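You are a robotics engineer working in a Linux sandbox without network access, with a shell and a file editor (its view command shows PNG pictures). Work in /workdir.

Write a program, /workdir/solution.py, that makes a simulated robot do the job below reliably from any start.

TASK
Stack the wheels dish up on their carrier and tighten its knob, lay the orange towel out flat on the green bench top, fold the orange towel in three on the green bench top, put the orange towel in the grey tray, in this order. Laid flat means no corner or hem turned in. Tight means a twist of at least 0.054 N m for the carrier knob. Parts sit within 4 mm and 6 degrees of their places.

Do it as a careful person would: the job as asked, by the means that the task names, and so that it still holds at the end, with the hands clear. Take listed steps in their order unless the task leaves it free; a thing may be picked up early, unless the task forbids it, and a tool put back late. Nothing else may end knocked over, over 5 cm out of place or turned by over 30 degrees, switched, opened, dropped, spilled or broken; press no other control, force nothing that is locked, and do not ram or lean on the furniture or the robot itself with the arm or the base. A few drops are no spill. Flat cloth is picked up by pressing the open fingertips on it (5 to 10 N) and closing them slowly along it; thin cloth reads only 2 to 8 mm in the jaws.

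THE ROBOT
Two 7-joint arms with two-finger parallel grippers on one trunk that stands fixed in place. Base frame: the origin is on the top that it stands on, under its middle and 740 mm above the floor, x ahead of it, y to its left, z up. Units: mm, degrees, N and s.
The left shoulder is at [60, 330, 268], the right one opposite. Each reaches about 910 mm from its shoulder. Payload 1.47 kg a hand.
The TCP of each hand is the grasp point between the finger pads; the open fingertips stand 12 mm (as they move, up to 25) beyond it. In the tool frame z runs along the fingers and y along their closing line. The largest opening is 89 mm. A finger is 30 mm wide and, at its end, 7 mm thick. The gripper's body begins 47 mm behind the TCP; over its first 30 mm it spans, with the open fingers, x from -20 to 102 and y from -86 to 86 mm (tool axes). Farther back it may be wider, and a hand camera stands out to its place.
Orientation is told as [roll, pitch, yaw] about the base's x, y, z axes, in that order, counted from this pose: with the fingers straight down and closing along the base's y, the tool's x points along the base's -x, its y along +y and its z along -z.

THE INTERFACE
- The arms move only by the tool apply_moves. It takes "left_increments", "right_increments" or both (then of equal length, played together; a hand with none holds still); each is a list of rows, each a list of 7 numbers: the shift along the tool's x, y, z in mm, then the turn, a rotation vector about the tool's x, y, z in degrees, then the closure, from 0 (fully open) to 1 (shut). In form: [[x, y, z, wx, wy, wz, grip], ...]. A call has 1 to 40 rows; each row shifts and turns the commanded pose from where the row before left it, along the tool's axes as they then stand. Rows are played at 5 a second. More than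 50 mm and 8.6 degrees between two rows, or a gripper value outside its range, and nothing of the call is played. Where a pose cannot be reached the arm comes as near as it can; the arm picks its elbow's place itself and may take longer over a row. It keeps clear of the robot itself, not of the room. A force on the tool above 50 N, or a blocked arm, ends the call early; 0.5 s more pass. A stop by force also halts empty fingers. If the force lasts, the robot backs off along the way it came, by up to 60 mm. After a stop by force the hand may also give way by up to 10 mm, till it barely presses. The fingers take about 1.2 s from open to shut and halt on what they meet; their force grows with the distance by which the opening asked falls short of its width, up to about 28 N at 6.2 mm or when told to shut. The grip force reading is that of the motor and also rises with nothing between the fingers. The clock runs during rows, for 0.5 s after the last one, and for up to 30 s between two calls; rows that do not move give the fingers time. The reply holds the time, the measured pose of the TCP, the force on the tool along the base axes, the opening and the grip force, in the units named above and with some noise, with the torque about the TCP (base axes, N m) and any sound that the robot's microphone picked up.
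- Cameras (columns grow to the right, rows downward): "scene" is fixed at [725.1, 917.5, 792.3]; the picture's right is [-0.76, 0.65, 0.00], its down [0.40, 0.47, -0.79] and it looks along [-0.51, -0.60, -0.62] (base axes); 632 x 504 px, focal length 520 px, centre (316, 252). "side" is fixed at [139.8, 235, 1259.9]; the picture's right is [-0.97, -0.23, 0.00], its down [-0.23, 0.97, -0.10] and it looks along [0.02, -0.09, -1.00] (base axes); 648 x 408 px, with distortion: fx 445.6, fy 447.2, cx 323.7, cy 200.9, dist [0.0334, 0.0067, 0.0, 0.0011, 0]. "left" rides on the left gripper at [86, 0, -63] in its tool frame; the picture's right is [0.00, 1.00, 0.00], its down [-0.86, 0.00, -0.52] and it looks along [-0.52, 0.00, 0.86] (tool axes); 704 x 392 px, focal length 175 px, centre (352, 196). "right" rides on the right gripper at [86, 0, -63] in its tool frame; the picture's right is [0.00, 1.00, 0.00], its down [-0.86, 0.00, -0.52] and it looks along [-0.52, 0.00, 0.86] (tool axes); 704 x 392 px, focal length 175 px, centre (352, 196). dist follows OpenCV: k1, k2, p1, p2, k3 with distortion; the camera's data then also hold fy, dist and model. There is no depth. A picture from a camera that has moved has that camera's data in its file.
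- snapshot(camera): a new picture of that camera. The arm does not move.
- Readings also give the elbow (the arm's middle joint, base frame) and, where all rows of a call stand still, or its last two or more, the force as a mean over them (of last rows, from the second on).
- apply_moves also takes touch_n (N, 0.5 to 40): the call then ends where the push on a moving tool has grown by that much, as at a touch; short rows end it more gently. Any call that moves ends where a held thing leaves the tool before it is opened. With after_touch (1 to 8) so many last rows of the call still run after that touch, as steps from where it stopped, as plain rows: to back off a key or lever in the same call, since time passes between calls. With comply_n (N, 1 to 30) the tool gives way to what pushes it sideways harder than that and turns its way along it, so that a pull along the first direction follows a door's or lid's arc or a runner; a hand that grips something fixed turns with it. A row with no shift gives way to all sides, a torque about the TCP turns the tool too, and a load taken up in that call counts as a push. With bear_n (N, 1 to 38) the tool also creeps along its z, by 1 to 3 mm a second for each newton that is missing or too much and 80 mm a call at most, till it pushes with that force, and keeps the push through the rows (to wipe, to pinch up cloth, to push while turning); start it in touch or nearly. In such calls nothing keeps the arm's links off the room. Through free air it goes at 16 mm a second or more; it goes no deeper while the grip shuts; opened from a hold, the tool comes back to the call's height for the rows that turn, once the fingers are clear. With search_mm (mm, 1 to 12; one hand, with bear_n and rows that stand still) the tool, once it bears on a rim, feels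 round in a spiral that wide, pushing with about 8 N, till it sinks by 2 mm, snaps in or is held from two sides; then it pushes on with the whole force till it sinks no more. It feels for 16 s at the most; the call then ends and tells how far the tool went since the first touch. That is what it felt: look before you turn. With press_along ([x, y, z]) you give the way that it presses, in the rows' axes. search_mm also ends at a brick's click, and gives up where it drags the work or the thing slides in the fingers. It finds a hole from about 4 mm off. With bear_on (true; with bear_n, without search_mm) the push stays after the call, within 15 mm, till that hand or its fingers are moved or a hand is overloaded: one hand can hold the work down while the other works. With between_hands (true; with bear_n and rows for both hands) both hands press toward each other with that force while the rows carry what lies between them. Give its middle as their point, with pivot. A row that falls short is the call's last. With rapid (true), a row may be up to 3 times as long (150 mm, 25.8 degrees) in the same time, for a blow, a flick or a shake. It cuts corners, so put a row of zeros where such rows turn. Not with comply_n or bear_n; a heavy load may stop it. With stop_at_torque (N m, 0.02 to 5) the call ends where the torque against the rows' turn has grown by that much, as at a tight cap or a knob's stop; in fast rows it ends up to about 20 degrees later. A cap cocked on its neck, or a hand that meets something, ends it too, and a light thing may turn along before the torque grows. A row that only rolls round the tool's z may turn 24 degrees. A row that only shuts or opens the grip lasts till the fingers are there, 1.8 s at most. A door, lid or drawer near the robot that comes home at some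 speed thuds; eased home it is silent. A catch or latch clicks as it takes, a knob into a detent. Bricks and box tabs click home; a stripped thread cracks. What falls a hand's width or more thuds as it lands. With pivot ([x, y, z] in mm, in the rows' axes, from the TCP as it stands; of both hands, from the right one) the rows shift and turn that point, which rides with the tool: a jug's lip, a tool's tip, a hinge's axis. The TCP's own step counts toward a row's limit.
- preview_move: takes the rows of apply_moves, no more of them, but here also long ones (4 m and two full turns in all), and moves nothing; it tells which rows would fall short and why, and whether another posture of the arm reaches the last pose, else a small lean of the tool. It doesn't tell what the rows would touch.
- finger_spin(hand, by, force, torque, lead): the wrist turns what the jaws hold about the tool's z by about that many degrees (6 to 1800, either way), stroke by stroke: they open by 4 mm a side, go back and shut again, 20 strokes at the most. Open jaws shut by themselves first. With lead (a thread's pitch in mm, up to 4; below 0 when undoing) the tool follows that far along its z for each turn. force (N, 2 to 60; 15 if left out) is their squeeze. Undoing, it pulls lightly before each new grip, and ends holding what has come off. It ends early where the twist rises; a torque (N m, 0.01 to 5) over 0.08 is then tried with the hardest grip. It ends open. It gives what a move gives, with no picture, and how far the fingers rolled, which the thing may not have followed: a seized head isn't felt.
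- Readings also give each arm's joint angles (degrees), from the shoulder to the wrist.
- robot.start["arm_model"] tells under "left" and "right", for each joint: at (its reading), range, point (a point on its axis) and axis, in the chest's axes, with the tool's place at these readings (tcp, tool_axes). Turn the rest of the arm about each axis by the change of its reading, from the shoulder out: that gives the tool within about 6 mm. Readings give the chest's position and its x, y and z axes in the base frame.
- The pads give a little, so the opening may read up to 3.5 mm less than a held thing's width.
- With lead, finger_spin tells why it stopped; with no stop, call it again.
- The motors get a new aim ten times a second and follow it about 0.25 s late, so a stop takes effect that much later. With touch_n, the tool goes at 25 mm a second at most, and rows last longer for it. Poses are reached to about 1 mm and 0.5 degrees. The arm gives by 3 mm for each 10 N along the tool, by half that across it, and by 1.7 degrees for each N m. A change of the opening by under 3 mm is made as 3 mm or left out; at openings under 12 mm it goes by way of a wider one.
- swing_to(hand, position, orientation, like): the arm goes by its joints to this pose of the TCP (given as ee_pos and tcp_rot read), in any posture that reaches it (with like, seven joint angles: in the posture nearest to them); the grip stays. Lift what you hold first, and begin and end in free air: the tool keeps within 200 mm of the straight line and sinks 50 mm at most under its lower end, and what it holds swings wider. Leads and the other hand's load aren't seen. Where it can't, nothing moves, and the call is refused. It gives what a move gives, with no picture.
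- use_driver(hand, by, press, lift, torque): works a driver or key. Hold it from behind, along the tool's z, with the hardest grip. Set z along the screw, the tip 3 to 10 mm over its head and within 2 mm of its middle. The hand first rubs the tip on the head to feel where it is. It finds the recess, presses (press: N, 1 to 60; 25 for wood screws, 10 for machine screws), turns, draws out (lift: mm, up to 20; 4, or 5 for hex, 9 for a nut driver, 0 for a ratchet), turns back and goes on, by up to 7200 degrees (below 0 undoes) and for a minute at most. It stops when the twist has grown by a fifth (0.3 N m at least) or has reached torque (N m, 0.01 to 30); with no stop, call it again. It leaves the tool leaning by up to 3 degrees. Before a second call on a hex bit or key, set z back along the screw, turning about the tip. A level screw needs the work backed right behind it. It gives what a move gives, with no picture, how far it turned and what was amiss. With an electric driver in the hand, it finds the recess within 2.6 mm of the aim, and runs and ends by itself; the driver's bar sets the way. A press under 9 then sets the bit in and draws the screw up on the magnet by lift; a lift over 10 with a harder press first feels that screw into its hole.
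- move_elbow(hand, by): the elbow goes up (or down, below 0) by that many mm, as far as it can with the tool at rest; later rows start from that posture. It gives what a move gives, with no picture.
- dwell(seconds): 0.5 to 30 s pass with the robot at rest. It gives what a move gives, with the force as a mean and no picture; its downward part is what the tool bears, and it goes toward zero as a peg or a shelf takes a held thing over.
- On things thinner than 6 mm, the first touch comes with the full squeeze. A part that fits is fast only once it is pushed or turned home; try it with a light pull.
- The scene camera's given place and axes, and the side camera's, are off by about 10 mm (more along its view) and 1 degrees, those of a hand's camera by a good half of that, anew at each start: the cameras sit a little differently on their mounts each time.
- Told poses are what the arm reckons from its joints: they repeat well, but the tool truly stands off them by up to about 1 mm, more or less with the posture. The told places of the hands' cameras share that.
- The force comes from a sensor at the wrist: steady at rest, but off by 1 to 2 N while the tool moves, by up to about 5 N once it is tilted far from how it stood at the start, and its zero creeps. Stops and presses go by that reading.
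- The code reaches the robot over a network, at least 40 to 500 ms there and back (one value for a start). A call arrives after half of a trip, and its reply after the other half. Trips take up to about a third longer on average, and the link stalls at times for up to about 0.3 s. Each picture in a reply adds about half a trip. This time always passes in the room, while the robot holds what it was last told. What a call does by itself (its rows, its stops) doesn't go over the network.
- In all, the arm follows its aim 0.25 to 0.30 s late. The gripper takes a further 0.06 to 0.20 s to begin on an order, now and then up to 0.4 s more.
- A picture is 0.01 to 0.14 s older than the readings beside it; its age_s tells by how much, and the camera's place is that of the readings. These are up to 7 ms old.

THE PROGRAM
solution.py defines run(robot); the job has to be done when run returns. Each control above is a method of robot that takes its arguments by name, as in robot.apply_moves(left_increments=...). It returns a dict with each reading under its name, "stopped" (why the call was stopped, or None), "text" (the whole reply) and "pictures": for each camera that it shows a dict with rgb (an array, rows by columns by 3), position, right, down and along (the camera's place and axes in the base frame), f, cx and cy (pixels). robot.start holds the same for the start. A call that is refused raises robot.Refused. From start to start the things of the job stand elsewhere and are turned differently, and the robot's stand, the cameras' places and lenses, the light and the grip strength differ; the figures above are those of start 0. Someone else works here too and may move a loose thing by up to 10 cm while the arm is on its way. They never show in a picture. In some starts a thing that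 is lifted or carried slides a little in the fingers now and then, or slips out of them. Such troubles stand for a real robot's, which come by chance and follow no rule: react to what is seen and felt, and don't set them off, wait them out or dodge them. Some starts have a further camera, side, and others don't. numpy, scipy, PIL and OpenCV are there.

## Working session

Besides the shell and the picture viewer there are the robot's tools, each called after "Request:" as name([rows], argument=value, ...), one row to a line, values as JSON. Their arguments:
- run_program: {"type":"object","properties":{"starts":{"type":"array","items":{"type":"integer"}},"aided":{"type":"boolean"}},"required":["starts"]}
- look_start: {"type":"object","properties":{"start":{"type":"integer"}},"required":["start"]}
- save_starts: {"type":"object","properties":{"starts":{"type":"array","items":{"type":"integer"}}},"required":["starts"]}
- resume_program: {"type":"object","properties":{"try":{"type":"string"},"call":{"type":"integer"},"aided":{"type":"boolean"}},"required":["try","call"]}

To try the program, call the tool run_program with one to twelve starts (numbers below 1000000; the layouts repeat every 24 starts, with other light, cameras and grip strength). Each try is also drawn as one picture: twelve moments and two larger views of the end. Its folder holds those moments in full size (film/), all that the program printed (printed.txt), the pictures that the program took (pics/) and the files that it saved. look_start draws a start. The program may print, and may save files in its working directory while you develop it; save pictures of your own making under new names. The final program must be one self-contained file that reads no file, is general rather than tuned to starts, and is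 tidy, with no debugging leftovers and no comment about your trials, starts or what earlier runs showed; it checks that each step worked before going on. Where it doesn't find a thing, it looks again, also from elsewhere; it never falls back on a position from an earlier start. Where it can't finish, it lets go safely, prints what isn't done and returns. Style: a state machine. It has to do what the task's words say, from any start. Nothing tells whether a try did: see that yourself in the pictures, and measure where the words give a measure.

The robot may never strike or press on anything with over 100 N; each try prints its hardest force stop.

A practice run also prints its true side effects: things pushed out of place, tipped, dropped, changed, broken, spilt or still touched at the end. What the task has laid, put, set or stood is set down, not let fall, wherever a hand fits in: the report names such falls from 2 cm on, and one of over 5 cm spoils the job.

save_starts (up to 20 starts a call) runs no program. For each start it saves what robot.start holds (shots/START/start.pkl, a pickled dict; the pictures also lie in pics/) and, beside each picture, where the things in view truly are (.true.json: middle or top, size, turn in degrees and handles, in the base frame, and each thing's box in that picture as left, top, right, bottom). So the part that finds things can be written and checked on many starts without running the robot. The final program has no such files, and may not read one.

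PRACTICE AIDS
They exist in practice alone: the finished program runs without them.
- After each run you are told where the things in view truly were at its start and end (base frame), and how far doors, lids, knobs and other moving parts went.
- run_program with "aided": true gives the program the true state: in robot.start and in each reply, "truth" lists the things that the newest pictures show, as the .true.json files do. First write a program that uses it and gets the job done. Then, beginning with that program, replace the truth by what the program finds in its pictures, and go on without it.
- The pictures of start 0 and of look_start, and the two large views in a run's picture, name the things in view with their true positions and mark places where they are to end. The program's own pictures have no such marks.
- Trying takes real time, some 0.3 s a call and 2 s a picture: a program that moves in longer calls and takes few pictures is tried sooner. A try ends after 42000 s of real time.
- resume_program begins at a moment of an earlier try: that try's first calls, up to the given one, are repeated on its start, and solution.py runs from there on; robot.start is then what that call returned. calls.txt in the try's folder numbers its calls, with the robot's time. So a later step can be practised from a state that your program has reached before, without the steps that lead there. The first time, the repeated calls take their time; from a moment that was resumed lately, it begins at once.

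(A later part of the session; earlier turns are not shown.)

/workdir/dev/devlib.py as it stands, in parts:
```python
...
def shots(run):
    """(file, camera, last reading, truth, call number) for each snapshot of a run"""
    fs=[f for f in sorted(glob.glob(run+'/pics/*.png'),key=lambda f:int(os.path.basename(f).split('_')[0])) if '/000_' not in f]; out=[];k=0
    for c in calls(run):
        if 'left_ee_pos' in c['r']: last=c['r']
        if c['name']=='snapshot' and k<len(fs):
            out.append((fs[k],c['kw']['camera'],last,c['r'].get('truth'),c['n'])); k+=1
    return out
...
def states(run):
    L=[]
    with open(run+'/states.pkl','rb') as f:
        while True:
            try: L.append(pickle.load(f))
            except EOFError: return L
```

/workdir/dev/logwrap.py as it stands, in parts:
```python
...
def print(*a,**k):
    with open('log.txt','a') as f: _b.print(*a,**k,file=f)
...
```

```bash
cd /workdir && cat src/e_cloth.py
```

```text
# ---------------------------------------------------------------------------- handling cloth

TIP = (0.0, 0.0, tip_length(0.0))
PINCH_OPENING, PINCH_FORCE = 34.0, 6.5
GIVE = 0.3  # of the arm, in mm for each N
FIRM_PINCH = 1.8  # in the jaws; with less, they have only the tip of a bend, which slips out
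SCOOP_TRIAL = (25.0, 65.0)  # how far a scooped end is drawn back and up, to see that it all comes along

# Where a hand pinches the cloth, and the bearing of the hem there, from the right hand to the left.
Hold = namedtuple("Hold", "point hem")

# A station is [x, y, z, bearing, span]: the middle between the fingertips that hold a hem, the
# bearing from the right hand to the left, and their distance, which is 0 for a single hand.


def pinch_options(hand, hold, floor, blocks, onward):
    """The best poses, with their scores, in which the fingers stand on the cloth and close across its hem.

    The hand is to have room there, above there, and after each of the `onward` shifts.
    """
    side, twist, tilt = (grid.ravel() for grid in np.meshgrid(
        (0.0, 180.0), np.arange(-60.0, 61.0, 15.0), np.arange(-30.0, 31.0, 7.5)))
    ahead = azimuth(hand, hold.point)
    heading = ahead + wrap(hold.hem + 90.0 - 90.0 * SIDE[hand] + side + twist - ahead)
    edge = TIP + np.outer(np.sign(tilt), (9.0, 0.0, 0.0))
    poses = pose_holding(at_height(hold.point, floor), edge, heading, compass(heading) * tilt[:, None])
    rooms = Body(hand, np.stack([poses, raised(poses, 60.0), *(shifted(poses, by) for by in onward)]), PINCH_OPENING).room(blocks)
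    scores = (np.minimum(rooms[:2].min(0) - 15.0, 0.0) + 10.0 * np.minimum(rooms[:2].min(0) - 3.0, 0.0)
              + 0.5 * np.minimum(rooms.min(0), 0.0) - 0.2 * np.abs(twist) - 0.4 * np.abs(tilt) - side / 45.0)
    best = np.argsort(-scores)[:30]
    return poses[best], scores[best]


def pinch_doubt(cell, point):
    """What speaks against a pinch here: the bench's edge, a rigid thing between the jaws, earlier misses."""
    straddled = PINCH_OPENING / 2 + 8.0 - min((block.gap(point) for block in cell.blocks()), default=math.inf)
    return 2.0 * max(18.0 - cell.bench.margin(point), 0.0) + 300.0 * (straddled > 0.0) + 15.0 * cell.misses_at(point) ** 2


def plan_clasp(cell, holds, onward=()):
    """The best clasp for these holds; its score is 0 at best."""
    options = {hand: pinch_options(hand, hold, cell.floor(hold.point), cell.blocks(), onward) for hand, hold in holds.items()}
    doubt = sum(pinch_doubt(cell, hold.point) for hold in holds.values())
    if len(holds) == 1:
        (hand, (poses, scores)), = options.items()
        return Clasp(cell, holds, {hand: poses[0]}, scores[0] - doubt)
    (left, left_scores), (right, right_scores) = options["left"], options["right"]
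    gaps = Body("left", left[:, None], PINCH_OPENING).gap_to(Body("right", right[None], PINCH_OPENING))
    scores = left_scores[:, None] + right_scores + 2.0 * np.minimum(gaps + 8.0, 0.0)
    row, column = np.unravel_index(scores.argmax(), scores.shape)
    return Clasp(cell, holds, {"left": left[row], "right": right[column]}, scores.max() - doubt)


def cheapest_chain(costs, options, start):
    """The index of one option for each step, so that their costs and the changes between them are least."""
    changes = 0.004 * length(options[:, None] - options) ** 2
    total, came_from = costs[0] + 0.004 * length(options - start) ** 2, []
    for cost in costs[1:]:
        sums = total[:, None] + changes
        came_from.append(sums.argmin(0))
        total = sums.min(0) + cost
    chain = [total.argmin()]
    for links in reversed(came_from):
        chain.append(links[chain[-1]])
    return chain[::-1]


def closely_spaced(stations, step=45.0):
    """The stations after the first, with more between those that lie far apart."""
    stations = np.asarray(stations, float)
    counts = np.ceil(np.abs(np.diff(stations, axis=0) * [1, 1, 1, 3, 0.5]).max(1) / step + 1e-6).astype(int)
    return np.concatenate([resampled(stations[index:index + 2], count + 1)[1:] for index, count in enumerate(counts)])


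class Clasp:
    """One hand or both holding a hem."""

    WRISTS = np.array([(twist, x, y) for twist in range(-75, 76, 25) for x in range(-48, 49, 12)
                       for y in range(-48, 49, 12) if math.hypot(x, y) < 55], float)
    UNTWISTED = WRISTS[WRISTS[:, 0] == 0.0]
    LEAST_SPAN = WRIST_SPAN[0]

    def __init__(self, cell, holds, poses, score=0.0):
        self.cell, self.arms, self.holds, self.poses, self.score = cell, cell.arms, holds, dict(poses), score
        self.wrists = self.WRISTS  # the twists and leans to choose from while carrying
        tips = np.array([point_on(poses[hand], TIP) for hand in HANDS if hand in poses])
        line = tips[0, :2] - tips[-1, :2]
        hem = bearing(line) if len(holds) == 2 else next(iter(holds.values())).hem
        self.station = np.array([*tips.mean(0), hem, length(line)])
        self.to_hem = {hand: poses[hand][3] - hem - wrap(hold.hem - hem) for hand, hold in holds.items()}

    def plan(self, stations):
        """(score, path of each hand) through the stations, with the wrists turned aside no more than needed."""
        stations = closely_spaced([self.station, *stations])
        steps, twists, leans = np.arange(len(stations)), self.wrists[:, 0], self.wrists[:, 1:]
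        unease = 0.05 * np.abs(twists) + (0.06 + 0.3 * (stations[:, 2:3] < 40.0)) * length(leans)
        poses, bodies, rooms, paths, scores = {}, {}, {}, {}, {}
        for hand in self.holds:
            tips = stations[:, :3] + np.pad(SIDE[hand] * stations[:, 4:] / 2 * compass(stations[:, 3]), ((0, 0), (0, 1)))
            poses[hand] = pose_holding(tips[:, None], TIP, stations[:, 3:4] + self.to_hem[hand] + twists, leans)
            bodies[hand] = Body(hand, poses[hand], PINCH_OPENING)
            rooms[hand] = np.minimum(bodies[hand].room(self.cell.blocks()), bodies[hand].span - self.LEAST_SPAN)
        for hand in (2 * list(self.holds))[:2 * len(self.holds) - 1]:
            room, start = rooms[hand], self.poses[hand][3:] - (self.station[3] + self.to_hem[hand], 0.0, 0.0)
            if OTHER[hand] in paths:
                other = Body(OTHER[hand], paths[OTHER[hand]][:, None], PINCH_OPENING)
                room = np.minimum(room, bodies[hand].gap_to(other) + 10.0)
            chain = cheapest_chain(unease + np.maximum(12.0 - room, 0.0), self.wrists, start)
            paths[hand] = poses[hand][steps, chain]
            scores[hand] = min(room[steps, chain].min() - 8.0, 0.0) - unease[steps, chain].mean()
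        return sum(scores.values()), paths

    def carry(self, stations, step=28.0):
        score, paths = self.plan(stations)
        print("DEV carry", round(score, 1), np.round(stations[-1]))
        if score < -70.0:
            raise Setback("there is no clear way for the towel")
        if len(paths) == 1:
            self.cell.make_way(*next(iter(paths.items())))
        stopped = self.arms.follow(paths, step=step)
        if stopped or any(length(self.arms.pose(hand) - path[-1]) > 22.0 for hand, path in paths.items()):
            raise Setback(stopped or "an arm fell short with the towel")
        self.station, self.poses = np.array(stations[-1], float), {hand: path[-1] for hand, path in paths.items()}

    def shift(self, *shifts, **how):
        """Move the hands alike, by each of the shifts from where they are."""
        return self.arms.follow({hand: [shifted(self.arms.aim[hand], by) for by in shifts] for hand in self.holds}, **how)

    def is_holding(self):
        return all(self.arms.holds(hand) for hand in self.holds)

    def press(self, outline, opening, force):
        """Set the fingertips on the cloth; tell whether it still lay there."""
        cell, arms, misses = self.cell, self.arms, self.cell.missed_pinches
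        cell.missed_pinches = misses + [hold.point for hold in self.holds.values()]  # until the hands have got there
        cell.go({hand: raised(pose, 60.0) for hand, pose in self.poses.items()}, opening=opening)
        hand = next(iter(self.holds))
        if not outline.is_still_in(cell.look(hand), self.holds[hand].point):
            return False
        arms.aim.update({hand: arms.pose(hand) for hand in self.holds})
        stopped = arms.follow({hand: [raised(pose, 24.0), pose] for hand, pose in self.poses.items()}, step=(18.0, 4.0))
        if stopped:
            raise Setback(stopped)
        self.bear_down(force)
        cell.missed_pinches = misses
        print("DEV pinch", [pose.round() for pose in self.poses.values()])
        return True

    def bear_down(self, force):
        arms = self.arms
        for _ in range(5):
            lack = {hand: force - arms.force(hand)[2] for hand in self.holds}
            if max(map(abs, lack.values())) < 2.0:
                break
            arms.follow({hand: [raised(arms.aim[hand], -GIVE * lack[hand])] for hand in self.holds})

    def take(self, outline):
        """Press the open fingertips on the cloth and close them; tell whether every hand has it firmly."""
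        if not self.press(outline, PINCH_OPENING, PINCH_FORCE):
            return False
        self.shift(*[(0.0, 0.0)] * 5, opening=[*np.linspace(PINCH_OPENING, 14.0, 4)[1:], 0.0, 0.0])
        print("DEV widths", [self.arms.width(hand) for hand in self.holds])
        misses = [hold.point for hand, hold in self.holds.items() if self.arms.width(hand) < FIRM_PINCH]
        if misses:
            self.cell.missed_pinches += misses
            self.let_go()
        return not misses

    def slide_range(self, way, most):
        """How far, up to `most`, the hands have room to slide this way."""
        runs = np.arange(0.0, most + 1.0, 5.0)
        shifts = np.pad(np.outer(runs, compass(way)), ((0, 0), (0, 4)))
        room = np.min([Body(hand, pose + shifts, 16.0).room(self.cell.blocks()) for hand, pose in self.poses.items()], axis=0)
        return runs[np.logical_and.accumulate(room >= min(room[0], 3.0))].max()

    def slide(self, by):
        """Slide the fingertips along the bench, parting a little, and lift them off."""
        apart = 4.0 * compass(self.station[3])
        goals = {hand: [shifted(self.arms.aim[hand], by + SIDE[hand] * apart)] for hand in self.holds}
        self.arms.follow(goals, step=5.0, touch_n=20.0)
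        self.shift((0.0, 0.0), (0.0, 0.0, 70.0), step=20.0)

    def shake(self):
        """Shake the hanging cloth to and fro, so that its folds and curls fly open, and let it come to rest."""
        ends = [self.slide_range(way, 70.0) * compass(way) for way in self.station[3] + np.array([90.0, -90.0])]
        stopped = self.shift(*ends * 6, *[(0.0, 0.0)] * 8, step=145.0, rapid=True)
        print("DEV shake", [round(length(end)) for end in ends], [self.arms.width(hand) for hand in self.holds])
        if stopped or not self.is_holding():
            raise Setback(stopped or "the towel slipped out")

    def stretch(self):
        """Part the hands until the hem between them is just taut."""
        arms, outward = self.arms, compass(self.station[3]) / 2
        arms.follow({hand: [shifted(arms.aim[hand], SIDE[hand] * outward * (TOWEL_LENGTH - self.station[4]))] for hand in HANDS},
                    step=3.0, touch_n=2.0)
        self.poses = dict(arms.aim)
        self.station[4] = length(point_on(self.poses["left"], TIP) - point_on(self.poses["right"], TIP)) - 4.0

    def let_go(self):
        self.shift((0.0, 0.0), (0.0, 0.0), (0.0, 0.0, 70.0), opening=PINCH_OPENING, step=25.0)

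    def remaining(self):
        """The clasp of those hands that still hold the cloth, as they stand now."""
        arms = self.arms
        poses = {hand: arms.aim[hand] for hand in self.holds if arms.holds(hand)}
        return Clasp(self.cell, {hand: Hold(pose[:2], pose[3] - self.to_hem[hand]) for hand, pose in poses.items()}, poses)


class Scoop(Clasp):
    """One hand taking all layers at the end of a folded strip: the inner finger pins them down, and the
    outer one sweeps in along the bench from beyond their edge."""

    WRISTS = Clasp.UNTWISTED
    LEAST_SPAN = WRIST_SPAN[0] + 65.0  # sweeping the end out again may bring the wrist that much nearer
    ALL_LAYERS = (5.2, 8.7)  # in the jaws; with more, a loop props them and the lower layers fall out
    SETTLING = (0.55, 1.0)  # by which the jaws close further once the layers hang; beyond that, one has slipped out

    def __init__(self, cell, hand, edge, end, side, twist, opening, is_deep):
        """`end` is the bearing from the strip to its `edge`; `side` tells which finger is the inner one.

        A deep scoop presses the outer fingertip on the bench, so that it does not ride over the lowest layer.
        """
        self.hand, self.edge, self.side, self.opening, outward = hand, edge, side, opening, compass(end + twist)
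        self.skew = 0.42 * twist - 3.0  # the strip lands askew: by its weave, and as a twisted scoop ends off its middle
        self.step_down, self.force = (5.5, 9.0) if is_deep else (4.0, 7.0)  # to the outer fingertip, and on both
        if cell.floor(edge):
            self.step_down, self.force = 2.8, 7.0  # the tray must not be dragged
        self.bite = 0.0  # what the jaws read when the end was put back
        beyond = edge + (4.0 + 15.0 * abs(compass(twist)[1])) * compass(end)
        pin = at_height(beyond - opening * outward, cell.floor(edge) + 3.0)
        self.gathered = (edge - pin[:2]) @ compass(end)
        heading = azimuth(hand, pin) + wrap(end + twist - 90.0 * side - azimuth(hand, pin))
        pose = pose_holding(pin, self.inner_tip(opening), heading, self.dip(opening) * outward)
        room = Body(hand, np.stack([pose, raised(pose, 60.0)]), opening).room(cell.blocks()).min()
        score = min(room - 15.0, 0.0) + 10.0 * min(room - 3.0, cell.bench.margin(beyond) - 18.0, 0.0)
        super().__init__(cell, {hand: Hold(edge, end)}, {hand: pose}, score - 15.0 * cell.misses_at(edge) ** 2)
        self.station[:3] = pin

    def inner_tip(self, opening):
        return 0.0, self.side * opening / 2, tip_length(opening)

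    def dip(self, opening):
        """The lean that keeps the outer fingertip on the bench while the inner one stands on the layers."""
        return min(math.degrees(self.step_down / (opening + 7.0)), 8.0)

    def sweep(self, openings, lean=(0.0, 0.0)):
        """Move the jaws through these openings with the inner fingertip at rest."""
        aim = self.arms.aim[self.hand]
        pin, outward = point_on(aim, self.inner_tip(max(self.arms.opening[self.hand], 7.0))), compass(aim[3] + 90.0 * self.side)
        poses = [pose_holding(pin, self.inner_tip(width), aim[3], lean + self.dip(width) * outward)
                 for width in np.maximum(openings, 7.0)]
        self.arms.move(self.hand, *poses, opening=openings)

    def is_holding(self):
        return self.arms.holds(self.hand) and self.ALL_LAYERS[0] < self.arms.width(self.hand) < self.ALL_LAYERS[1]

    def take(self, outline):
        """Scoop the end up and lift it a little; put it back unless all its layers come along."""
        if not self.press(outline, self.opening, self.force):
            return False
        self.sweep([*np.arange(self.opening - 4.0, 13.0, -4.0), 0.0, 0.0])
        shut = self.poses[self.hand] = self.arms.aim[self.hand]
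        width = self.arms.width(self.hand)
        print("DEV scoop", self.arms.width(self.hand))
        if self.is_holding() and width > self.ALL_LAYERS[0] + self.SETTLING[0]:
            self.shift((*(-SCOOP_TRIAL[0] * compass(self.station[3])), SCOOP_TRIAL[1]), step=16.0)
            print("DEV scoop", self.arms.width(self.hand))
            if self.is_holding() and width - self.arms.width(self.hand) < self.SETTLING[1] and not self.left_a_layer():
                return True
        self.bite = self.arms.width(self.hand)
        self.arms.move(self.hand, raised(shut, 2.0), step=16.0)
        self.let_go(self.opening + 8.0)
        return False

    def go_on_from_here(self):
        pose = self.poses[self.hand] = self.arms.aim[self.hand]
        self.station = np.array([*point_on(pose, TIP), pose[3] - self.to_hem[self.hand], 0.0])

    def left_a_layer(self):
        """Whether cloth still lies on the bench where the lifted end was."""
        view = self.cell.look(self.hand)
        places = self.edge + turned(level_grid((-14.0, -40.0), (-5.0, 41.0), 4.0, 0.0).reshape(-1, 3)[:, :2], self.station[3])
        points = np.column_stack([places, np.full(len(places), self.cell.floor(self.edge))])
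        print("DEV left", view.sample(view.towel_mask(), points, 0.0).mean().round(2), self.cell.robot.n)
        return view.sample(view.towel_mask(), points, 0.0).mean() > 0.8

    def let_go(self, opening=54.0, lean=(0.0, 0.0)):
        """Sweep the gathered end out flat again and lift the fingers off."""
        self.sweep([*np.arange(16.0, opening, 8.0), opening], lean)
        self.shift((0.0, 0.0, 70.0), step=25.0)


def lay_stations(centre, way, hem, span, hang, gathered=27.0, drag=24.0):
    """Stations that lay a hanging cloth down round the centre, the hands going the given way.

    So much of its length is `gathered` in the jaws, and by `drag` it is drawn along once it lies.
    """
    profile = np.array([(0.0, 1.08, drag + 36.0), (0.0, 1.01, drag + 30.0), (0.21, 0.9, drag), (0.36, 0.8, drag),
                        (0.6, 0.6, drag), (0.78, 0.42, drag), (0.93, 0.18, drag), (1.0, 0.06, 24.0), (1.0, 0.012, 0.0)])
    laid, hanging, still_to_drag = profile.T
    places = centre + np.outer(laid * (hang - gathered) - still_to_drag - hang / 2, compass(way))
    return np.column_stack([places, hanging * (hang - gathered), np.broadcast_to((hem, span), places.shape)])


def over_the_edge(lay, way, brink):
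    """The same lay, begun with the cloth's tail hung over the bench's edge, `brink` behind the tail's place.

    The edge strips open whatever is tucked under at the tail.
    """
    hang, end = lay[1, 2], lay[-1]
    profile = np.array([(-45.0, hang + 45.0), (-45.0, hang - 100.0), (60.0, hang - 130.0),
                        (0.55 * hang, 0.4 * hang), (0.85 * hang, 0.2 * hang)])
    places = end[:2] + np.outer(profile[:, 0] - hang - brink, compass(way))
    return np.vstack([np.column_stack([places, profile[:, 1], np.broadcast_to(end[3:], places.shape)]),
                      raised(lay[-2], 20.0), lay[-2:]])


def approach(clasp, start, goal, hang):
    """Stations that bring a hanging cloth from one station to above another, clear of tray and carrier.
    A single hand goes round its shoulder, at a distance that keeps the elbow off the wall."""
    stations = resampled([start, goal], 9)
    if len(clasp.holds) == 1:
        hand, = clasp.holds
        angle, reach = resampled([(azimuth(hand, end), length(end[:2] - SHOULDER[hand][:2])) for end in (start, goal)], 9).T
        stations[1:-1, :2] = (SHOULDER[hand][:2] + compass(angle) * np.maximum(reach, 330.0)[:, None])[1:-1]
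    near = [Block(station[:2], 0.0, 0.0, (station[4] / 2 + 45.0, 45.0), station[3]).gap(clasp.cell.carrier) < WHEEL_RADIUS
            for station in stations]
    stations[1:-1, 2] = hang + np.where(np.convolve(near, np.ones(5), "same")[1:-1] > 0, STACK_TOP, TRAY_HEIGHT)
    climb = stations[1, 2] - start[2]
    return [raised(start, climb / 2)] * int(climb > 20.0) + list(stations[1:-1:2])


def lay_sites(cell, hang, span):
    """(score, site): the best free place to lay the towel in each of several ranges of directions,
    clear of things and with its corners in easy reach."""
    pitch, sites = 5.0, []
    grid = level_grid((-50.0, -560.0), (600.0, 620.0), pitch, 0.0)[..., :2]
    clearance, around = cell.clearance(grid).astype(np.float32), level_grid((-210, -210), (211, 211), pitch, 0.0)
    for angle in np.arange(-65.0, 111.0, 5.0):
        shape = Block((0.0, 0.0), 0.0, 0.0, (hang / 2, span / 2), angle).gap(around) < pitch / 2
        free = cv2.erode(clearance, shape.astype(np.uint8), borderValue=-100.0)
        score = (0.6 * np.minimum(free, 50.0) + 2.5 * np.minimum(free, 18.0) - 0.0025 * wrap(angle, 180.0) ** 2
                 - 0.01 * length(grid - cell.towel) - 0.003 * np.maximum(np.abs(grid[..., 1]) - 270.0, 0.0) ** 2)
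        for hand, corner in zip(2 * HANDS, oblong_corners(Oblong(0.0, angle, hang, span), 15.0)):
            own, other, trunk, carrier = (length(grid + corner - place[:2]) for place in (
                SHOULDER[hand], SHOULDER[OTHER[hand]], np.zeros(2), cell.carrier))
            strains = (260.0 - own, own - 620.0, 240.0 - other, 170.0 - trunk, 150.0 - carrier)
            score -= 0.003 * sum(np.maximum(strain, 0.0) ** 2 for strain in strains)
        sites.append((score.max(), Oblong(grid.reshape(-1, 2)[score.argmax()], angle, hang, span)))
    return [max((pair for pair in sites if first <= pair[1].angle <= last), key=lambda pair: pair[0])
            for first, last in ((-65, -30), (-25, -10), (-5, 5), (10, 25), (30, 65), (70, 85), (90, 110))]
```

```bash
cd /workdir && cat src/f_towel.py
```

```text
# --------------------------------------------------------------------------------- the towel

CREASE_AT = 115.0  # a third of the towel's length, less what the bends take up
STRIP_HANG = 240.0  # of the folded towel, held by one end
SCOOPS = ((10.0, 62.0), (-25.0, 52.0), (-20.0, 66.0), (20.0, 56.0), (-20.0, 58.0))  # twist and opening, tried in turn
MOST_DRAGS, FLAT_WITHIN, FOLD_SLACK = 4, 3.0, 30.0
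ROUNDING = 8.5  # the bluntness that even a flat corner may show

# The two corners of a short hem, the bluntness of the worse, and by how many mm the hem misses
# lying flat, which is below 0 where it does.
Hem = namedtuple("Hem", "left right bluntness flaw")

# A way to lay the hanging towel down: its merit, the place and direction, and the stations that lead there and lay it.
Lay = namedtuple("Lay", "merit site way there down")


def corner_hold(corner, line):
    """A hold just inside the corner, across whichever of its sides runs more nearly along the line."""
    turn = min((wrap(bearing(arm) - line, 180.0) for arm in corner.arms), key=abs)
    return Hold(corner.point + corner.inward * (17.0 if corner.merit > 0.6 else 23.0), line + turn)


def pair_merit(outline, one, two):
    """How much two corners look like the ends of one short hem."""
    line, apart = two.point - one.point, length(two.point - one.point)
    aimed = [max(arm @ unit(way * line) for arm in corner.arms) for corner, way in ((one, 1), (two, -1))]
    steps = (one.index - two.index) % len(outline.points)
    run = Outline.STEP * min(steps, len(outline.points) - steps)
    whole = math.exp(-((apart - TOWEL_WIDTH) / 14.0) ** 2 - ((run - apart) / 25.0) ** 2)
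    return (one.merit + two.merit + 0.4 * sum(aimed) + whole
            - max(run - 290.0, 0.0) / 70.0 - max(170.0 - run, 0.0) / 50.0 - max(apart - 275.0, 0.0) / 100.0)


def outer_side(middle, hem, centre):
    """The turn from the bearing of a hem to the direction that leads away from the cloth's centre."""
    return math.copysign(90.0, wrap(bearing(middle - centre) - hem))


def ends_of(oblong):
    """The middles of the two short sides, by their bearings."""
    return {end: oblong.centre + compass(end) * oblong.length / 2 for end in (oblong.angle, oblong.angle + 180.0)}


def lift_stations(station, middle, hang):
    """Stations that draw a lying cloth up over its middle without dragging it."""
    return [np.array([*(station[:2] + part * (middle - station[:2])), z, station[3], 0.94 * station[4]])
            for part, z in ((0.0, station[2] + 35.0), (0.3, 0.55 * hang), (1.0, hang + 10.0))]


def fold_shifts(way, travel):
    """Shifts that carry a crease `travel` along the way, high enough to lift the trailing layer off the rest."""
    return [np.array([*(compass(way) * run), z]) for run, z in (
        (5.0, 25.0), (50.0, 60.0), (110.0, 92.0), (travel - 74.0, 80.0),
        (travel - 39.0, 57.0), (travel - 12.0, 27.0), (travel, 8.0))]


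class TowelWork:
    """The states that lay the towel out, fold it and put it in the tray."""

    def __init__(self, cell):
        self.cell, self.arms = cell, cell.arms
        self.outline = self.shape = self.clasp = None
        self.lay_side = self.drag_way = self.bluntness = 0.0
        self.drags = 0
        self.ends_tried = []  # the bearings of the ends at which the folded towel has been scooped
        self.scoops_deep = False
        self.open_lifts = 0  # how often the towel was lifted though it lay open
        self.leeway = -15.0  # grows with each lift of the open towel: lifts crease it, till a small flaw is the lesser evil
        self.ways_tried = []  # of laying down what the hands hold
        self.spreads = []  # how much of the towel lay open at each lift by two corners
        self.flaws = []  # by how much it missed lying flat, each time since it was laid down
        self.next_hem = np.zeros(2)  # the direction of the hem by which it is best lifted
        self.was_held_lengthwise = self.lies_flat = self.was_flat = self.is_pleated = self.is_stowed = False

    # Sensing.

    def see_towel(self):
        cell = self.cell
        if cell.towel is None:
            raise Setback("the towel is not in view")
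        long_way = self.shape.angle if self.shape else 0.0
        size = (TOWEL_WIDTH, TOWEL_LENGTH / 3) if self.is_pleated else (TOWEL_LENGTH, TOWEL_WIDTH)
        for z in (245.0, 300.0):
            view = cell.look_down_on(oblong_corners(Oblong(cell.towel, long_way, *size), -30.0), z)
            self.outline = Outline(view, cell.towel, cell.floor(cell.towel) + (6.0 if self.is_pleated else 2.0))
            moved = length(self.outline.box.centre - cell.towel)
            cell.towel, long_way = self.outline.box[:2]
            if self.outline.is_whole and moved < 90.0:
                break
        self.shape = self.outline.box
        cell.notice_moves(view)
        print("DEV outline", np.round([*cell.towel, *self.outline.box[1:], self.outline.area / 910.0]), self.outline.is_whole)

    def see_hem(self, way):
        """The short hem on that side, from right above it, where a raised edge does not look longer."""
        box = self.shape
        strip = Oblong(box.centre + compass(way) * box.length / 2, way, 0.0, box.width)
        outline = Outline(self.cell.look_down_on(oblong_corners(strip, -30.0), 170.0, ahead=75.0), box.centre)
        left, right = outline.tip(way + 45.0), outline.tip(way - 45.0)
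        bluntness = max(outline.bluntness(way + 45.0), outline.bluntness(way - 45.0))
        flaws = (TOWEL_WIDTH - 14.0 - length(left - right), outline.shortfalls(left, right).max() - 7.0,
                 bluntness - ROUNDING, -3.0 - self.cell.clearance(resampled([left, right], 20)).min())
        print("DEV hem", round(way), np.round(flaws))
        return Hem(left, right, bluntness, max(flaws))

    def spread(self):
        """The share of the towel's area that its outline covers."""
        return self.outline.area / (TOWEL_LENGTH * TOWEL_WIDTH)

    def is_spread(self):
        """Whether the towel is nearly all open, and nearly all on the free bench."""
        return (self.spread() > 0.85 and -24.0 < self.shape.width - TOWEL_WIDTH < 36.0
                and self.cell.clearance(self.outline.points).min() > -25.0)

    def is_flat(self):
        """Whether all four sides are full and all four corners square. If not, the worse hem is to trail or hang."""
        ahead, behind = self.see_hem(self.drag_way), self.see_hem(self.drag_way + 180.0)
        side_flaw = TOWEL_LENGTH - 14.0 - min(length(ahead.left - behind.right), length(ahead.right - behind.left))
        self.flaws.append(max(ahead.flaw, behind.flaw, side_flaw))
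        print("DEV flat", np.round([length(ahead.left - behind.right), length(ahead.right - behind.left)]), round(self.flaws[-1], 1))
        if ahead.flaw > max(behind.flaw, 0.0):
            self.drag_way += 180.0
        self.next_hem, self.bluntness = compass(self.drag_way), max(ahead.bluntness, behind.bluntness)
        return self.flaws[-1] < FLAT_WITHIN * (self.drags > 1) + max(self.leeway, 0.0)

    def is_folded(self):
        """Whether the outline is that of the towel folded in three, with neither end tucked under."""
        box = self.outline.box
        print("DEV shape", np.round(box[2:]), round(self.outline.area / (box.length * box.width), 3))
        return (-12.0 < box.length - TOWEL_WIDTH < FOLD_SLACK and abs(box.width - TOWEL_LENGTH / 3) < FOLD_SLACK
                and self.outline.area > (box.length - 0.6 * FOLD_SLACK) * (box.width - 0.6 * FOLD_SLACK))

    def lies_in_tray(self):
        return self.cell.tray is not None and tray_outline(self.cell.tray).gap(self.outline.points).max() < 6.0

    def may_lay_again(self):
        return any(map(self.arms.holds, HANDS)) and len(self.ways_tried) < 4

    def may_stow_again(self):
        return self.may_lay_again() and self.clasp.is_holding()

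    # Planning.

    def is_worth_smoothing(self):
        """Whether the towel lies open, and has no gross flaw or turned-in corner that the last drag left as it was."""
        is_stubborn = (len(self.flaws) > 1 and abs(self.flaws[-1] - self.flaws[-2]) < 6.0
                       and (self.flaws[-1] > 10.0 or self.bluntness > ROUNDING + FLAT_WITHIN))
        return self.is_spread() and self.drags < MOST_DRAGS and not is_stubborn and not self.was_held_lengthwise

    def idle_lifts(self):
        """How many lifts in a row have not opened the towel any further."""
        gains = [spread > max(self.spreads[:index], default=0.0) + 0.03 for index, spread in enumerate(self.spreads)]
        return gains[::-1].index(True)

    def corner_pairs(self):
        """(merit, clasp) for the pairs of corners that look most like the ends of a short hem."""
        corners, centre, pairs = self.outline.corners(), self.cell.towel, []
        change, for_edge = 0.2 + 0.3 * min(self.idle_lifts() + len(self.flaws), 2), 0.5 * self.is_spread()
        for one, two in product(corners, corners):
            middle, line = (one.point + two.point) / 2, bearing(one.point - two.point)
            if length(one.point - two.point) > 140.0 and abs(wrap(line - 90.0)) < 108.0:
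                merit = pair_merit(self.outline, one, two) + change * self.next_hem @ unit(middle - centre)
                pairs.append((merit + for_edge * (outer_side(middle, line, centre) > 0.0),
                              corner_hold(one, line), corner_hold(two, line)))
        for merit, left, right in sorted(pairs, key=lambda pair: -pair[0])[:5]:
            yield merit, plan_clasp(self.cell, {"left": left, "right": right})

    def long_sides(self):
        """(merit, clasp) for the long sides. One that is turned in runs less straight, and falls open if it hangs."""
        box, outline = self.shape, self.outline
        for way in (box.angle + 90.0, box.angle - 90.0):
            bend = outline.shortfalls(outline.tip(way + 45.0), outline.tip(way - 45.0))[2:-2].std()
            for clasp in self.hem_clasps(Oblong(box.centre, way, box.width, box.length), way + 180.0, 16.0, (25.0, 45.0)):
                yield 5.0 + 0.8 * self.next_hem @ compass(way) - 0.3 * min(bend, 4.0), clasp

    def choose_clasp(self):
        """A short hem; a long side where that has not helped; a single corner where nothing else has."""
        cell, idle, spread = self.cell, self.idle_lifts(), self.spread()
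        options = [(0.5 * corner.merit, plan_clasp(cell, {hand: corner_hold(corner, bearing(corner.inward) + 90.0)}))
                   for corner in self.outline.corners() for hand in HANDS]
        options += [(-0.5, plan_clasp(cell, {hand: Hold(cell.towel, 90.0)})) for hand in HANDS]
        if idle < (2 if spread < 0.65 else 7):
            options += self.corner_pairs()
        if idle in (1, 2, 5) and 0.65 < spread < 0.94 and self.shape.length > TOWEL_LENGTH - 36.0:
            options += self.long_sides()
        print("DEV corners", idle, [(round(merit, 1), round(clasp.score)) for merit, clasp in options if len(clasp.holds) == 2])
        return max(options, key=lambda pair: pair[0] + 0.012 * pair[1].score + 0.03 * min(pair[1].score + 35.0, 0.0))[1]

    def inside_hem(self, point, inward, inset):
        """The point on the line through the given one that lies `inset` inside the outline."""
        line = point + np.outer(np.arange(-20.0, 45.0), compass(inward))
        return next((place for place in line if self.outline.depth(place) >= 0.0), point) + inset * compass(inward)

    def hem_clasps(self, box, inward, inset, margins, onward=()):
        """Two-handed clasps of the hem from which `inward` leads over the cloth, each margin in from its ends."""
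        middle = box.centre - compass(inward) * box.length / 2
        for hem in (hem for hem in (wrap(inward + 90.0), wrap(inward - 90.0)) if abs(wrap(hem - 90.0)) < 110.0):
            for margin in margins:
                ends = {hand: middle + SIDE[hand] * compass(hem) * (box.width / 2 - margin) for hand in HANDS}
                clasp = plan_clasp(self.cell, {hand: Hold(self.inside_hem(ends[hand], inward, inset), hem)
                                               for hand in HANDS}, onward)
                clasp.score -= 0.3 * (margin - margins[0])
                yield clasp

    def free_run(self, box, way, most):
        """How far, up to `most`, the towel can move this way and stay clear of things."""
        hem, runs = resampled(oblong_corners(box._replace(angle=way))[:2], 20), np.arange(5.0, most + 1.0, 5.0)
        least = min(14.0, self.cell.clearance(hem).min() - 3.0)
        clear = self.cell.clearance(hem + runs[:, None, None] * compass(way)).min(1) > least
        return runs[np.logical_and.accumulate(clear)].max(initial=0.0)

    def doubt_of(self, way):
        """What speaks against laying the towel down along a way that has failed."""
        return 60.0 * sum(abs(wrap(way - tried)) < 15.0 for tried in self.ways_tried)

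    def descents(self, site, way, hem):
        """(merit, stations) for bringing the towel down on the site: straight, or by way of the bench's front edge.

        The edge counts the more, the more often the open towel would not lie flat. Where this hold can't use it,
        a quarter turn lets the next one do so.
        """
        span, need = self.clasp.station[4], 35.0 * self.open_lifts
        lay = lay_stations(site.centre, way, hem, span, site.length)
        if abs(way - hem - self.lay_side) > 1.0:
            yield -55.0, lay  # the other side up, which leaves the held hem folded over
            return
        yield need * (span > 0.0 and self.lay_side < 0.0 and abs(wrap(way)) > 82.0), lay
        if span and not self.ways_tried and abs(wrap(way - 180.0)) < 28.0:
            lane = self.cell.bench.lane(resampled(oblong_corners(site._replace(angle=way))[2:], 20), way + 180.0)
            if self.cell.gap(lane).min() > 5.0:
                yield 12.0 + need, over_the_edge(lay, way, length(lane[-1, 0] - lane[0, 0]))

    def lay_options(self, site):
        """Every way to lay the hanging towel on the site, with a first guess at its merit. Room to drag it back counts."""
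        clasp, (hem, span) = self.clasp, self.clasp.station[3:]
        ends = hem + wrap(site.angle + 90.0 - hem, 180.0) + np.array([-180.0, 0.0, 180.0])
        for end in ends[(np.abs(wrap(ends - 90.0)) < 112.0) & (np.abs(ends - hem) <= 180.0)] if span else ends:
            for way in (end + 90.0, end - 90.0):
                for beyond in {0.0, self.free_run(site, way, 45.0 - self.free_run(site, way + 180.0, 25.0))}:
                    for merit, down in self.descents(site._replace(centre=site.centre + beyond * compass(way)), way, end):
                        above = np.array([*site.centre, site.length + 15.0, end, span]) if span else down[0]
                        there = [*approach(clasp, clasp.station, above, site.length), above]
                        yield Lay(merit + 0.2 * beyond - self.doubt_of(way), site, way, there, down)

    def choose_lay(self):
        """The best lay; the arms' ease is weighed only for those that could still win."""
        size = (TOWEL_WIDTH, TOWEL_LENGTH) if self.was_held_lengthwise else (TOWEL_LENGTH, TOWEL_WIDTH)
        lays = [lay._replace(merit=score + lay.merit)
                for score, site in lay_sites(self.cell, *size) for lay in self.lay_options(site)]
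        best, choice = -math.inf, None
        for lay in sorted(lays, key=lambda lay: -lay.merit):
            if lay.merit > best:
                ease = self.clasp.plan([*lay.there, *lay.down])[0]
                best, choice = max((best, choice), (lay.merit + ease + 2.0 * min(ease + 8.0, 0.0), lay), key=lambda pair: pair[0])
        return choice

    def drag_option(self, way):
        """(run, clasp) for drawing the towel along this way by the hem on that side."""
        clasp = max(self.hem_clasps(self.shape, way + 180.0, 30.0, (30.0, 50.0)), key=lambda clasp: clasp.score)
        return clasp.slide_range(way, self.free_run(self.shape, way, 45.0)) * (clasp.score > -70.0), clasp

    def scoop_options(self, edges):
        """Every way to scoop at these edges, each given under its bearing from the strip."""
        return [Scoop(self.cell, hand, edges[end], end, side, *SCOOPS[len(self.ends_tried) % len(SCOOPS)], self.scoops_deep)
                for hand, end, side in product(HANDS, edges, (-1.0, 1.0))]

    def stow_option(self, scoop, start, way):
        """(merit, stations to the tray, stations into it) for laying the hanging strip down along this way.

        Its tail is drawn over the tray's rim, which keeps it from tucking under. The fingertips stay
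        just off the tray's floor, which they would drag along.
        """
        cell, way = self.cell, way - scoop.skew
        ahead = azimuth(scoop.hand, cell.tray.centre) - scoop.to_hem[scoop.hand]
        lay = lay_stations(cell.tray.centre + 7.0 * compass(way), way, ahead + wrap(way - ahead), 0.0,
                           TOWEL_WIDTH, scoop.gathered, 56.0)
        lay[:, 2] += np.where(lay[:, 2] > 20.0, TRAY_HEIGHT, TRAY_FLOOR + 2.0)
        lay = np.insert(lay, -1, raised(lay[-1], 7.0), axis=0)
        there = [*approach(scoop, start, lay[0], STRIP_HANG), raised(lay[0], 20.0)]
        cramped = (0.1 * max(-cell.bench.margin(lay[0]), 0.0) + 0.5 * max(110.0 - length(lay[0, :2] - cell.carrier), 0.0)
                   + 0.25 * max(115.0 - min(post.gap(lay[0]) for post in TRUNK + PEDESTALS), 0.0))
        return scoop.plan([start, *there, *lay])[0] - cramped - 0.02 * abs(lay[0, 3] - start[3]), there, lay

    def stow_way(self, scoop):
        """(merit, way) of the better direction in which to lay the strip into the tray."""
        start, angle = lift_stations(scoop.station, self.shape.centre, STRIP_HANG)[-1], self.cell.tray.angle
        return max((self.stow_option(scoop, start, way)[0] - self.doubt_of(way), way) for way in (angle, angle + 180.0))

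    def scoop_merit(self, scoop):
        """Each round of misses at one end of the strip speaks for the other end."""
        misses = sum(abs(wrap(scoop.station[3] - end)) < 90.0 for end in self.ends_tried)
        return scoop.score + self.stow_way(scoop)[0] - 20.0 * (misses // len(SCOOPS))

    # States.

    def check_towel(self):
        self.see_towel()
        self.is_pleated = self.is_pleated and self.is_folded()
        self.is_stowed, self.ways_tried = self.is_pleated and self.lies_in_tray(), []
        if self.is_pleated:
            return State.DONE if self.is_stowed else State.SCOOP_TOWEL
        self.drag_way += wrap(self.shape.angle - self.drag_way, 180.0)
        self.lies_flat = self.is_spread() and self.is_flat()
        if self.lies_flat and self.drags:
            return State.FOLD_TOWEL
        return State.SMOOTH_TOWEL if self.is_worth_smoothing() else State.LIFT_TOWEL

    def lift_towel(self):
        """Lift the towel by its corners and let it hang out. It is to land the same side up."""
        self.open_lifts += self.is_spread()
        self.leeway += self.is_spread() * (12.0 if self.was_flat else 3.0)
        has_collapsed = self.spread() < max(self.spreads, default=0.0) - 0.2
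        self.spreads = self.spreads * (not has_collapsed) + [self.spread()]
        clasp = self.clasp = self.choose_clasp()
        self.spreads *= len(clasp.holds) == 2
        self.lay_side = outer_side(clasp.station[:2], clasp.station[3], self.cell.towel)
        if not clasp.take(self.outline):
            return State.CHECK_TOWEL
        clasp.carry(lift_stations(clasp.station, self.cell.towel, TOWEL_LENGTH))
        if len(clasp.holds) == 2:
            clasp.stretch()
        if not clasp.is_holding():
            raise Setback("the towel slipped out")
        return State.LAY_TOWEL

    def regain_towel(self):
        """Go on from where the hands stand; one that has lost its grip opens and goes to wait at the side."""
        for hand in self.clasp.holds:
            if not self.arms.holds(hand):
                self.arms.grip(hand, PINCH_OPENING)
        self.clasp = self.clasp.remaining()
        if len(self.clasp.holds) == 1:
            self.cell.go(self.clasp.poses)
        return State.LAY_TOWEL

    def lay_towel(self):
        """Bring the hanging towel over a free place, shake it out if both hands hold it, and lay it down."""
        clasp = self.clasp
        self.was_held_lengthwise = clasp.station[4] > TOWEL_WIDTH
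        _, site, way, there, down = self.choose_lay()
        self.ways_tried.append(way)
        print("DEV site", np.round([*site.centre, site.angle, self.clasp.station[4]]))
        print("DEV side", "same" if abs(way - down[-1][3] - self.lay_side) < 1 else "flip", round(way), "edge" if len(down) == 8 else "plain", round(_))
        clasp.carry(there)
        if len(clasp.holds) == 2:
            clasp.shake()
        clasp.carry(down)
        clasp.let_go()
        self.cell.towel, self.shape, self.next_hem = site.centre, site, compass(way + 180.0)
        self.drag_way, self.drags, self.flaws = way + 180.0, 0, []
        return State.CHECK_TOWEL

    def smooth_towel(self):
        """Draw the towel along the bench by one hem, under the fingertips, so that the rest pulls straight."""
        way = self.drag_way
        run, clasp = self.drag_option(way)
        if run < 25.0 and not self.lies_flat and self.drag_option(way + 180.0)[0] > run:
            way += 180.0
            run, clasp = self.drag_option(way)
        print("DEV drag", round(way), run, round(clasp.score))
        self.drags += 1
        if run < 15.0:
            return State.FOLD_TOWEL if self.lies_flat or self.flaws[-1] < FLAT_WITHIN else State.LIFT_TOWEL
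        if clasp.press(self.outline, 16.0, 4.5):
            clasp.slide(run * compass(way))
        return State.CHECK_TOWEL

    def fold_towel(self):
        """Pinch up a crease a third of the way along and carry it to the far hem, which pleats the towel in three."""
        shape, options, self.ends_tried = self.shape, [], []
        self.was_flat = self.was_flat or self.flaws[-1] < FLAT_WITHIN
        for way in (shape.angle, shape.angle + 180.0):
            strip = Oblong(shape.centre + compass(way) * TOWEL_LENGTH / 3, way + 90.0, TOWEL_WIDTH, TOWEL_LENGTH / 3)
            in_reach = max(scoop.score for scoop in self.scoop_options(ends_of(strip)))
            shifts = fold_shifts(way, shape.length - CREASE_AT - 12.0)
            for clasp in self.hem_clasps(shape, way, CREASE_AT, (25.0, 45.0, 60.0), shifts[2::2]):
                clasp.wrists, stations = Clasp.UNTWISTED, [shifted(clasp.station, by) for by in shifts]
                options.append((clasp.score + clasp.plan(stations)[0] + 0.5 * in_reach, clasp, stations, strip))
        _, clasp, stations, strip = max(options, key=lambda option: option[0])
        print("DEV fold", round(strip.angle - 90), round(clasp.score), round(clasp.station[4]))
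        if clasp.take(self.outline):
            clasp.carry(stations, step=16.0)
            clasp.let_go()
            self.cell.towel, self.shape, self.is_pleated = strip.centre, strip, True
            self.leeway = max(self.leeway, 0.0)
        return State.CHECK_TOWEL

    def scoop_towel(self):
        """Take the folded towel by one end and let it hang."""
        cell, shape = self.cell, self.shape
        if not self.ends_tried:
            cell.look_at_tray()
        edges = {end: self.inside_hem(edge, end + 180.0, 0.0) for end, edge in ends_of(shape).items()}
        scoop = self.clasp = max(self.scoop_options(edges), key=self.scoop_merit)
        print("DEV stow", scoop.hand, round(scoop.station[3]), round(scoop.score), np.round(self.stow_way(scoop)), self.scoops_deep)
        self.ends_tried.append(scoop.station[3])
        if not scoop.take(self.outline):
            self.scoops_deep = scoop.bite < Scoop.ALL_LAYERS[1]
            return State.CHECK_TOWEL
        high = lift_stations(scoop.station, shape.centre, STRIP_HANG)[1:]
        scoop.go_on_from_here()
        scoop.carry(high, step=24.0)
        if not scoop.is_holding():
            raise Setback("a layer of the towel slipped out")
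        return State.STOW_TOWEL

    def stow_towel(self):
        """Bring the hanging strip to the tray, see that the tray is still there, and lay the strip into it."""
        cell, scoop = self.cell, self.clasp
        scoop.go_on_from_here()
        way = self.stow_way(scoop)[1]
        self.ways_tried.append(way)
        scoop.carry(self.stow_option(scoop, scoop.station, way)[1])
        cell.notice_moves(cell.look(scoop.hand))
        way += wrap(cell.tray.angle - way, 180.0)
        scoop.carry(self.stow_option(scoop, scoop.station, way)[2], step=20.0)
        scoop.let_go(lean=scoop.poses[scoop.hand][4:])
        cell.towel = cell.tray.centre
        return State.CHECK_TRAY

    def check_tray(self):
        cell = self.cell
        self.outline = Outline(cell.look_at_tray(), cell.towel, TRAY_FLOOR + 6.0)
        self.is_stowed = self.is_folded() and self.lies_in_tray()
        print("DEV outline", np.round([*self.outline.box.centre, *self.outline.box[1:], self.outline.area / 910.0]), self.is_stowed)
        return State.DONE if self.is_stowed else State.CHECK_TOWEL
```

```bash
cd /workdir && cat dev/devlib.py && cat dev/trays.py | head -60 && cat dev/fromstate.py && cat dev/dryall.sh && ls tries 2>/dev/null | tail -5; ls -d */ 
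```

```text
import sys,glob,json,os,pickle,numpy as np,cv2
np.set_printoptions(precision=1,suppress=True,linewidth=200)
def load():
    import types
    m=types.ModuleType('sol'); sys.modules['sol']=m
    for f in sorted(glob.glob('/workdir/src/[a-z]_*.py')): exec(compile(open(f).read(),f,'exec'),m.__dict__)
    return m
def pic(f):
    d=json.load(open(f[:-4]+'.json')); d={k:(np.array(v) if isinstance(v,list) else v) for k,v in d.items()}; d['rgb']=cv2.imread(f)[:,:,::-1].copy(); return d
def calls(run): return [json.loads(l) for l in open(run+'/calls.json')]
def shots(run):
    """(file, camera, last reading, truth, call number) for each snapshot of a run"""
    fs=[f for f in sorted(glob.glob(run+'/pics/*.png'),key=lambda f:int(os.path.basename(f).split('_')[0])) if '/000_' not in f]; out=[];k=0
    for c in calls(run):
        if 'left_ee_pos' in c['r']: last=c['r']
        if c['name']=='snapshot' and k<len(fs):
            out.append((fs[k],c['kw']['camera'],last,c['r'].get('truth'),c['n'])); k+=1
    return out
def layout(s):
    th={}
    for f in glob.glob(f'/workdir/shots/{s}/pics/*.true.json'):
        for t in json.load(open(f))['things']:
            t.pop('box',None); th[json.dumps(t)]=t
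    return list(th.values())
def grid(ims,cols):
    H=max(i.shape[0] for i in ims);W=max(i.shape[1] for i in ims)
    M=np.zeros((-(-len(ims)//cols)*H,cols*W,3),np.uint8)
    for k,i in enumerate(ims): M[k//cols*H:k//cols*H+i.shape[0],k%cols*W:k%cols*W+i.shape[1]]=i
    return M
def states(run):
    L=[]
    with open(run+'/states.pkl','rb') as f:
        while True:
            try: L.append(pickle.load(f))
            except EOFError: return L
"""trays.py RUN...: the tray finder's scores on the pictures of CHECK_TRAY"""
import sys; sys.path.insert(0,'/workdir/dev')
from fromstate import *
import inspect
src=open('/workdir/src/b_vision.py').read(); src=src[src.index('def find_trays'):src.index('Corner = namedtuple')]
exec(src.replace('def find_trays','def raw').replace('    return [fit] if','    return best[0],fit\n    return [fit] if'),S.__dict__)
for run in sorted(sum((glob.glob('/workdir/runs/'+g) for g in sys.argv[1:]),[])):
    if not os.path.exists(run+"/states.pkl"): continue
    for s in states(run):
        if s['state']!='CHECK_TRAY': continue
        job,state,F=begin(run,s); f,cam,last,tr,n=[x for x in shots(run) if x[4]>=s['n']][0]
        v=S.View(pic(f),job.cell.hand_eye.mount[cam]); b,fit=S.raw(v,job.cell.bench); t=[t for t in tr or [] if t['name']=='grey tray']
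        print(run[-12:],n,round(b,2),fit.centre,round(fit.angle),round(fit.grown,1),round(fit.share,2),t and t[0].get('centre'),job.cell.tray.centre)
"""fromstate.py STATE steps RUN...: kinematic dry run from the last saved state of that name"""
import sys; sys.path.insert(0,'/workdir/dev')
from fakebot import *
exec(open('/workdir/dev/states.py').read().split('_step=Job.step')[0],S.__dict__)
def begin(run,s):
    C=calls(run); r=[c['r'] for c in C if c['n']<=s['n'] and 'left_ee_pos' in c['r']][-1]
    start={**r,'arm_model':C[0]['r'].get('arm_model') or json.load(open('/workdir/dev/mounts.json'))['model']}
    class R: pass
    R.start=start; R.Refused=RuntimeError; job=S.Job(R); state=S._restore(job,s); c=job.cell
    F=Fake(c,start); F.w={h:min(c.arms.opening[h],88.9) for h in S.HANDS}; c.robot=c.arms.robot=job.robot=F; F.poly=np.array([[0,0],[1,0],[0,1.]])
    F.gap,F.j4=999,0; ik=F.ik
    def watch(h,null=0):
        ik(h,null); P,A=F.L[h].frames(F.q[h])[:2]; a=-S.SIDE[h]*A[3,0]
        F.gap=min(F.gap,P[3,0]+min(140-30*abs(a),154-85*a)); F.j4=max(F.j4,F.q[h][3])
    F.ik=watch
    return job,state,F
if __name__=='__main__':
  for run in sorted(sum((glob.glob('/workdir/runs/'+g) for g in sys.argv[3:]),[])):
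    if not os.path.exists(run+"/states.pkl"): continue
    ss=[s for s in states(run) if s['state']==sys.argv[1]]
    if not ss: continue
    job,state,F=begin(run,ss[0]); log=[]; job.towel.clasp and setattr(job.towel.clasp,"ways_tried",[]); S.print=lambda *a:log.append(' '.join(map(str,a)).replace('DEV ',''))
    for k in range(int(sys.argv[2])):
        F.state=state.name; h=getattr(job.towel.clasp,'hand','right'); state=job.step(state); log.append('lean %s'%job.cell.arms.aim[h][4:].round())
    print(run[-12:],state.name,'gap %.0f J4 %.0f el %d'%(F.gap,F.j4,getattr(F,'el',0)),' | '.join(log),F.warn or '')
#!/bin/bash
cd /workdir
(timeout 550 python3 dev/dry.py q 0 1 2 3 4 5 6 7 8 9 > tmp/d1.txt 2>&1 &  timeout 550 python3 dev/dry.py q 10 11 12 13 14 15 16 17 18 19 > tmp/d2.txt 2>&1; wait); cat tmp/d1.txt tmp/d2.txt | sed 's/_TOWEL//g' | cut -c1-260
__pycache__/
dev/
pics/
runs/
shots/
src/
start0/
tmp/
```

```bash
cd /workdir && ls runs | tail -14 && ls runs/063_start70 && cat dev/tale.py | head -30 && python3 - <<'E'
import sys; sys.path.insert(0,'dev')
from devlib import *
run='runs/063_start70'
ss=states(run); print(len(ss)); print([(s['n'],s['state']) for s in ss if s['state'] in('SURVEY','FREE_HANDS','CHECK_TRAY')][:12])
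print(len(shots(run)))
E
nproc
```

```text
061_start57
062_start57
063_start66
063_start67
063_start68
063_start69
063_start70
063_start71
063_start72
063_start73
063_start74
063_start75
063_start76
063_start77
calls.json
calls.txt
film
film.png
log.txt
pics
printed.txt
solution.py
states.pkl
"""tale.py RUN starts: one compact line per towel cycle"""
import sys,re
for s in sys.argv[2:]:
    out=[];on=False
    for l in open(f'/workdir/runs/{sys.argv[1]}_start{s}/log.txt'):
        w=re.sub(r'[\[\],]',' ',l).split()
        if len(w)<2: continue
        if w[0]!='DEV': out.append('{'+l.strip()[:70]+'}'); continue
        k=w[1]
        if k=='CHECK_TOWEL' and not on: on=True; out.append('@%s'%w[3])
        if k=='LIFT_TOWEL': out.append('|#'+w[2])
        elif k=='outline' and on: out.append('%d'%float(w[7]))
        elif k=='widths': out.append(('' if len(w)==4 else 'one')+('miss' if min(map(float,w[2:]))<1.15 else ''))
        elif k=='site': out.append('s%d'%float(w[5]))
        elif k=='side' and w[2]=='flip': out.append('FLIP')
        elif k=='flat': out.append('(%d)'%round(float(w[4])))
        elif k=='flip': out.append('TURN')
        elif k=='brush': out.append('BRUSH%s'%w[4])
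        elif k=='REGAIN_TOWEL': out.append('REGAIN')
        elif k=='drag': out.append('d%d'%float(w[3]))
        elif k=='FOLD_TOWEL': out.append('FOLD#'+w[2])
        elif k=='SCOOP_TOWEL': out.append('SC#'+w[2])
        elif k=='scoop': out.append('w'+w[2])
        elif k=='shape': out.append('%dx%d'%(float(w[2]),float(w[3])))
        elif k=='STOW_TOWEL': out.append('STOW#'+w[2])
        elif k in('tray','carrier') and w[2]=='moved': out.append(k+'-moved')
    print(s,' '.join(filter(None,out)))
114
[(0, 'SURVEY'), (81, 'FREE_HANDS'), (84, 'SURVEY'), (157, 'FREE_HANDS'), (160, 'SURVEY'), (354, 'FREE_HANDS'), (357, 'SURVEY'), (357, 'FREE_HANDS'), (360, 'SURVEY'), (361, 'FREE_HANDS'), (364, 'SURVEY'), (606, 'FREE_HANDS')]
113
2
```

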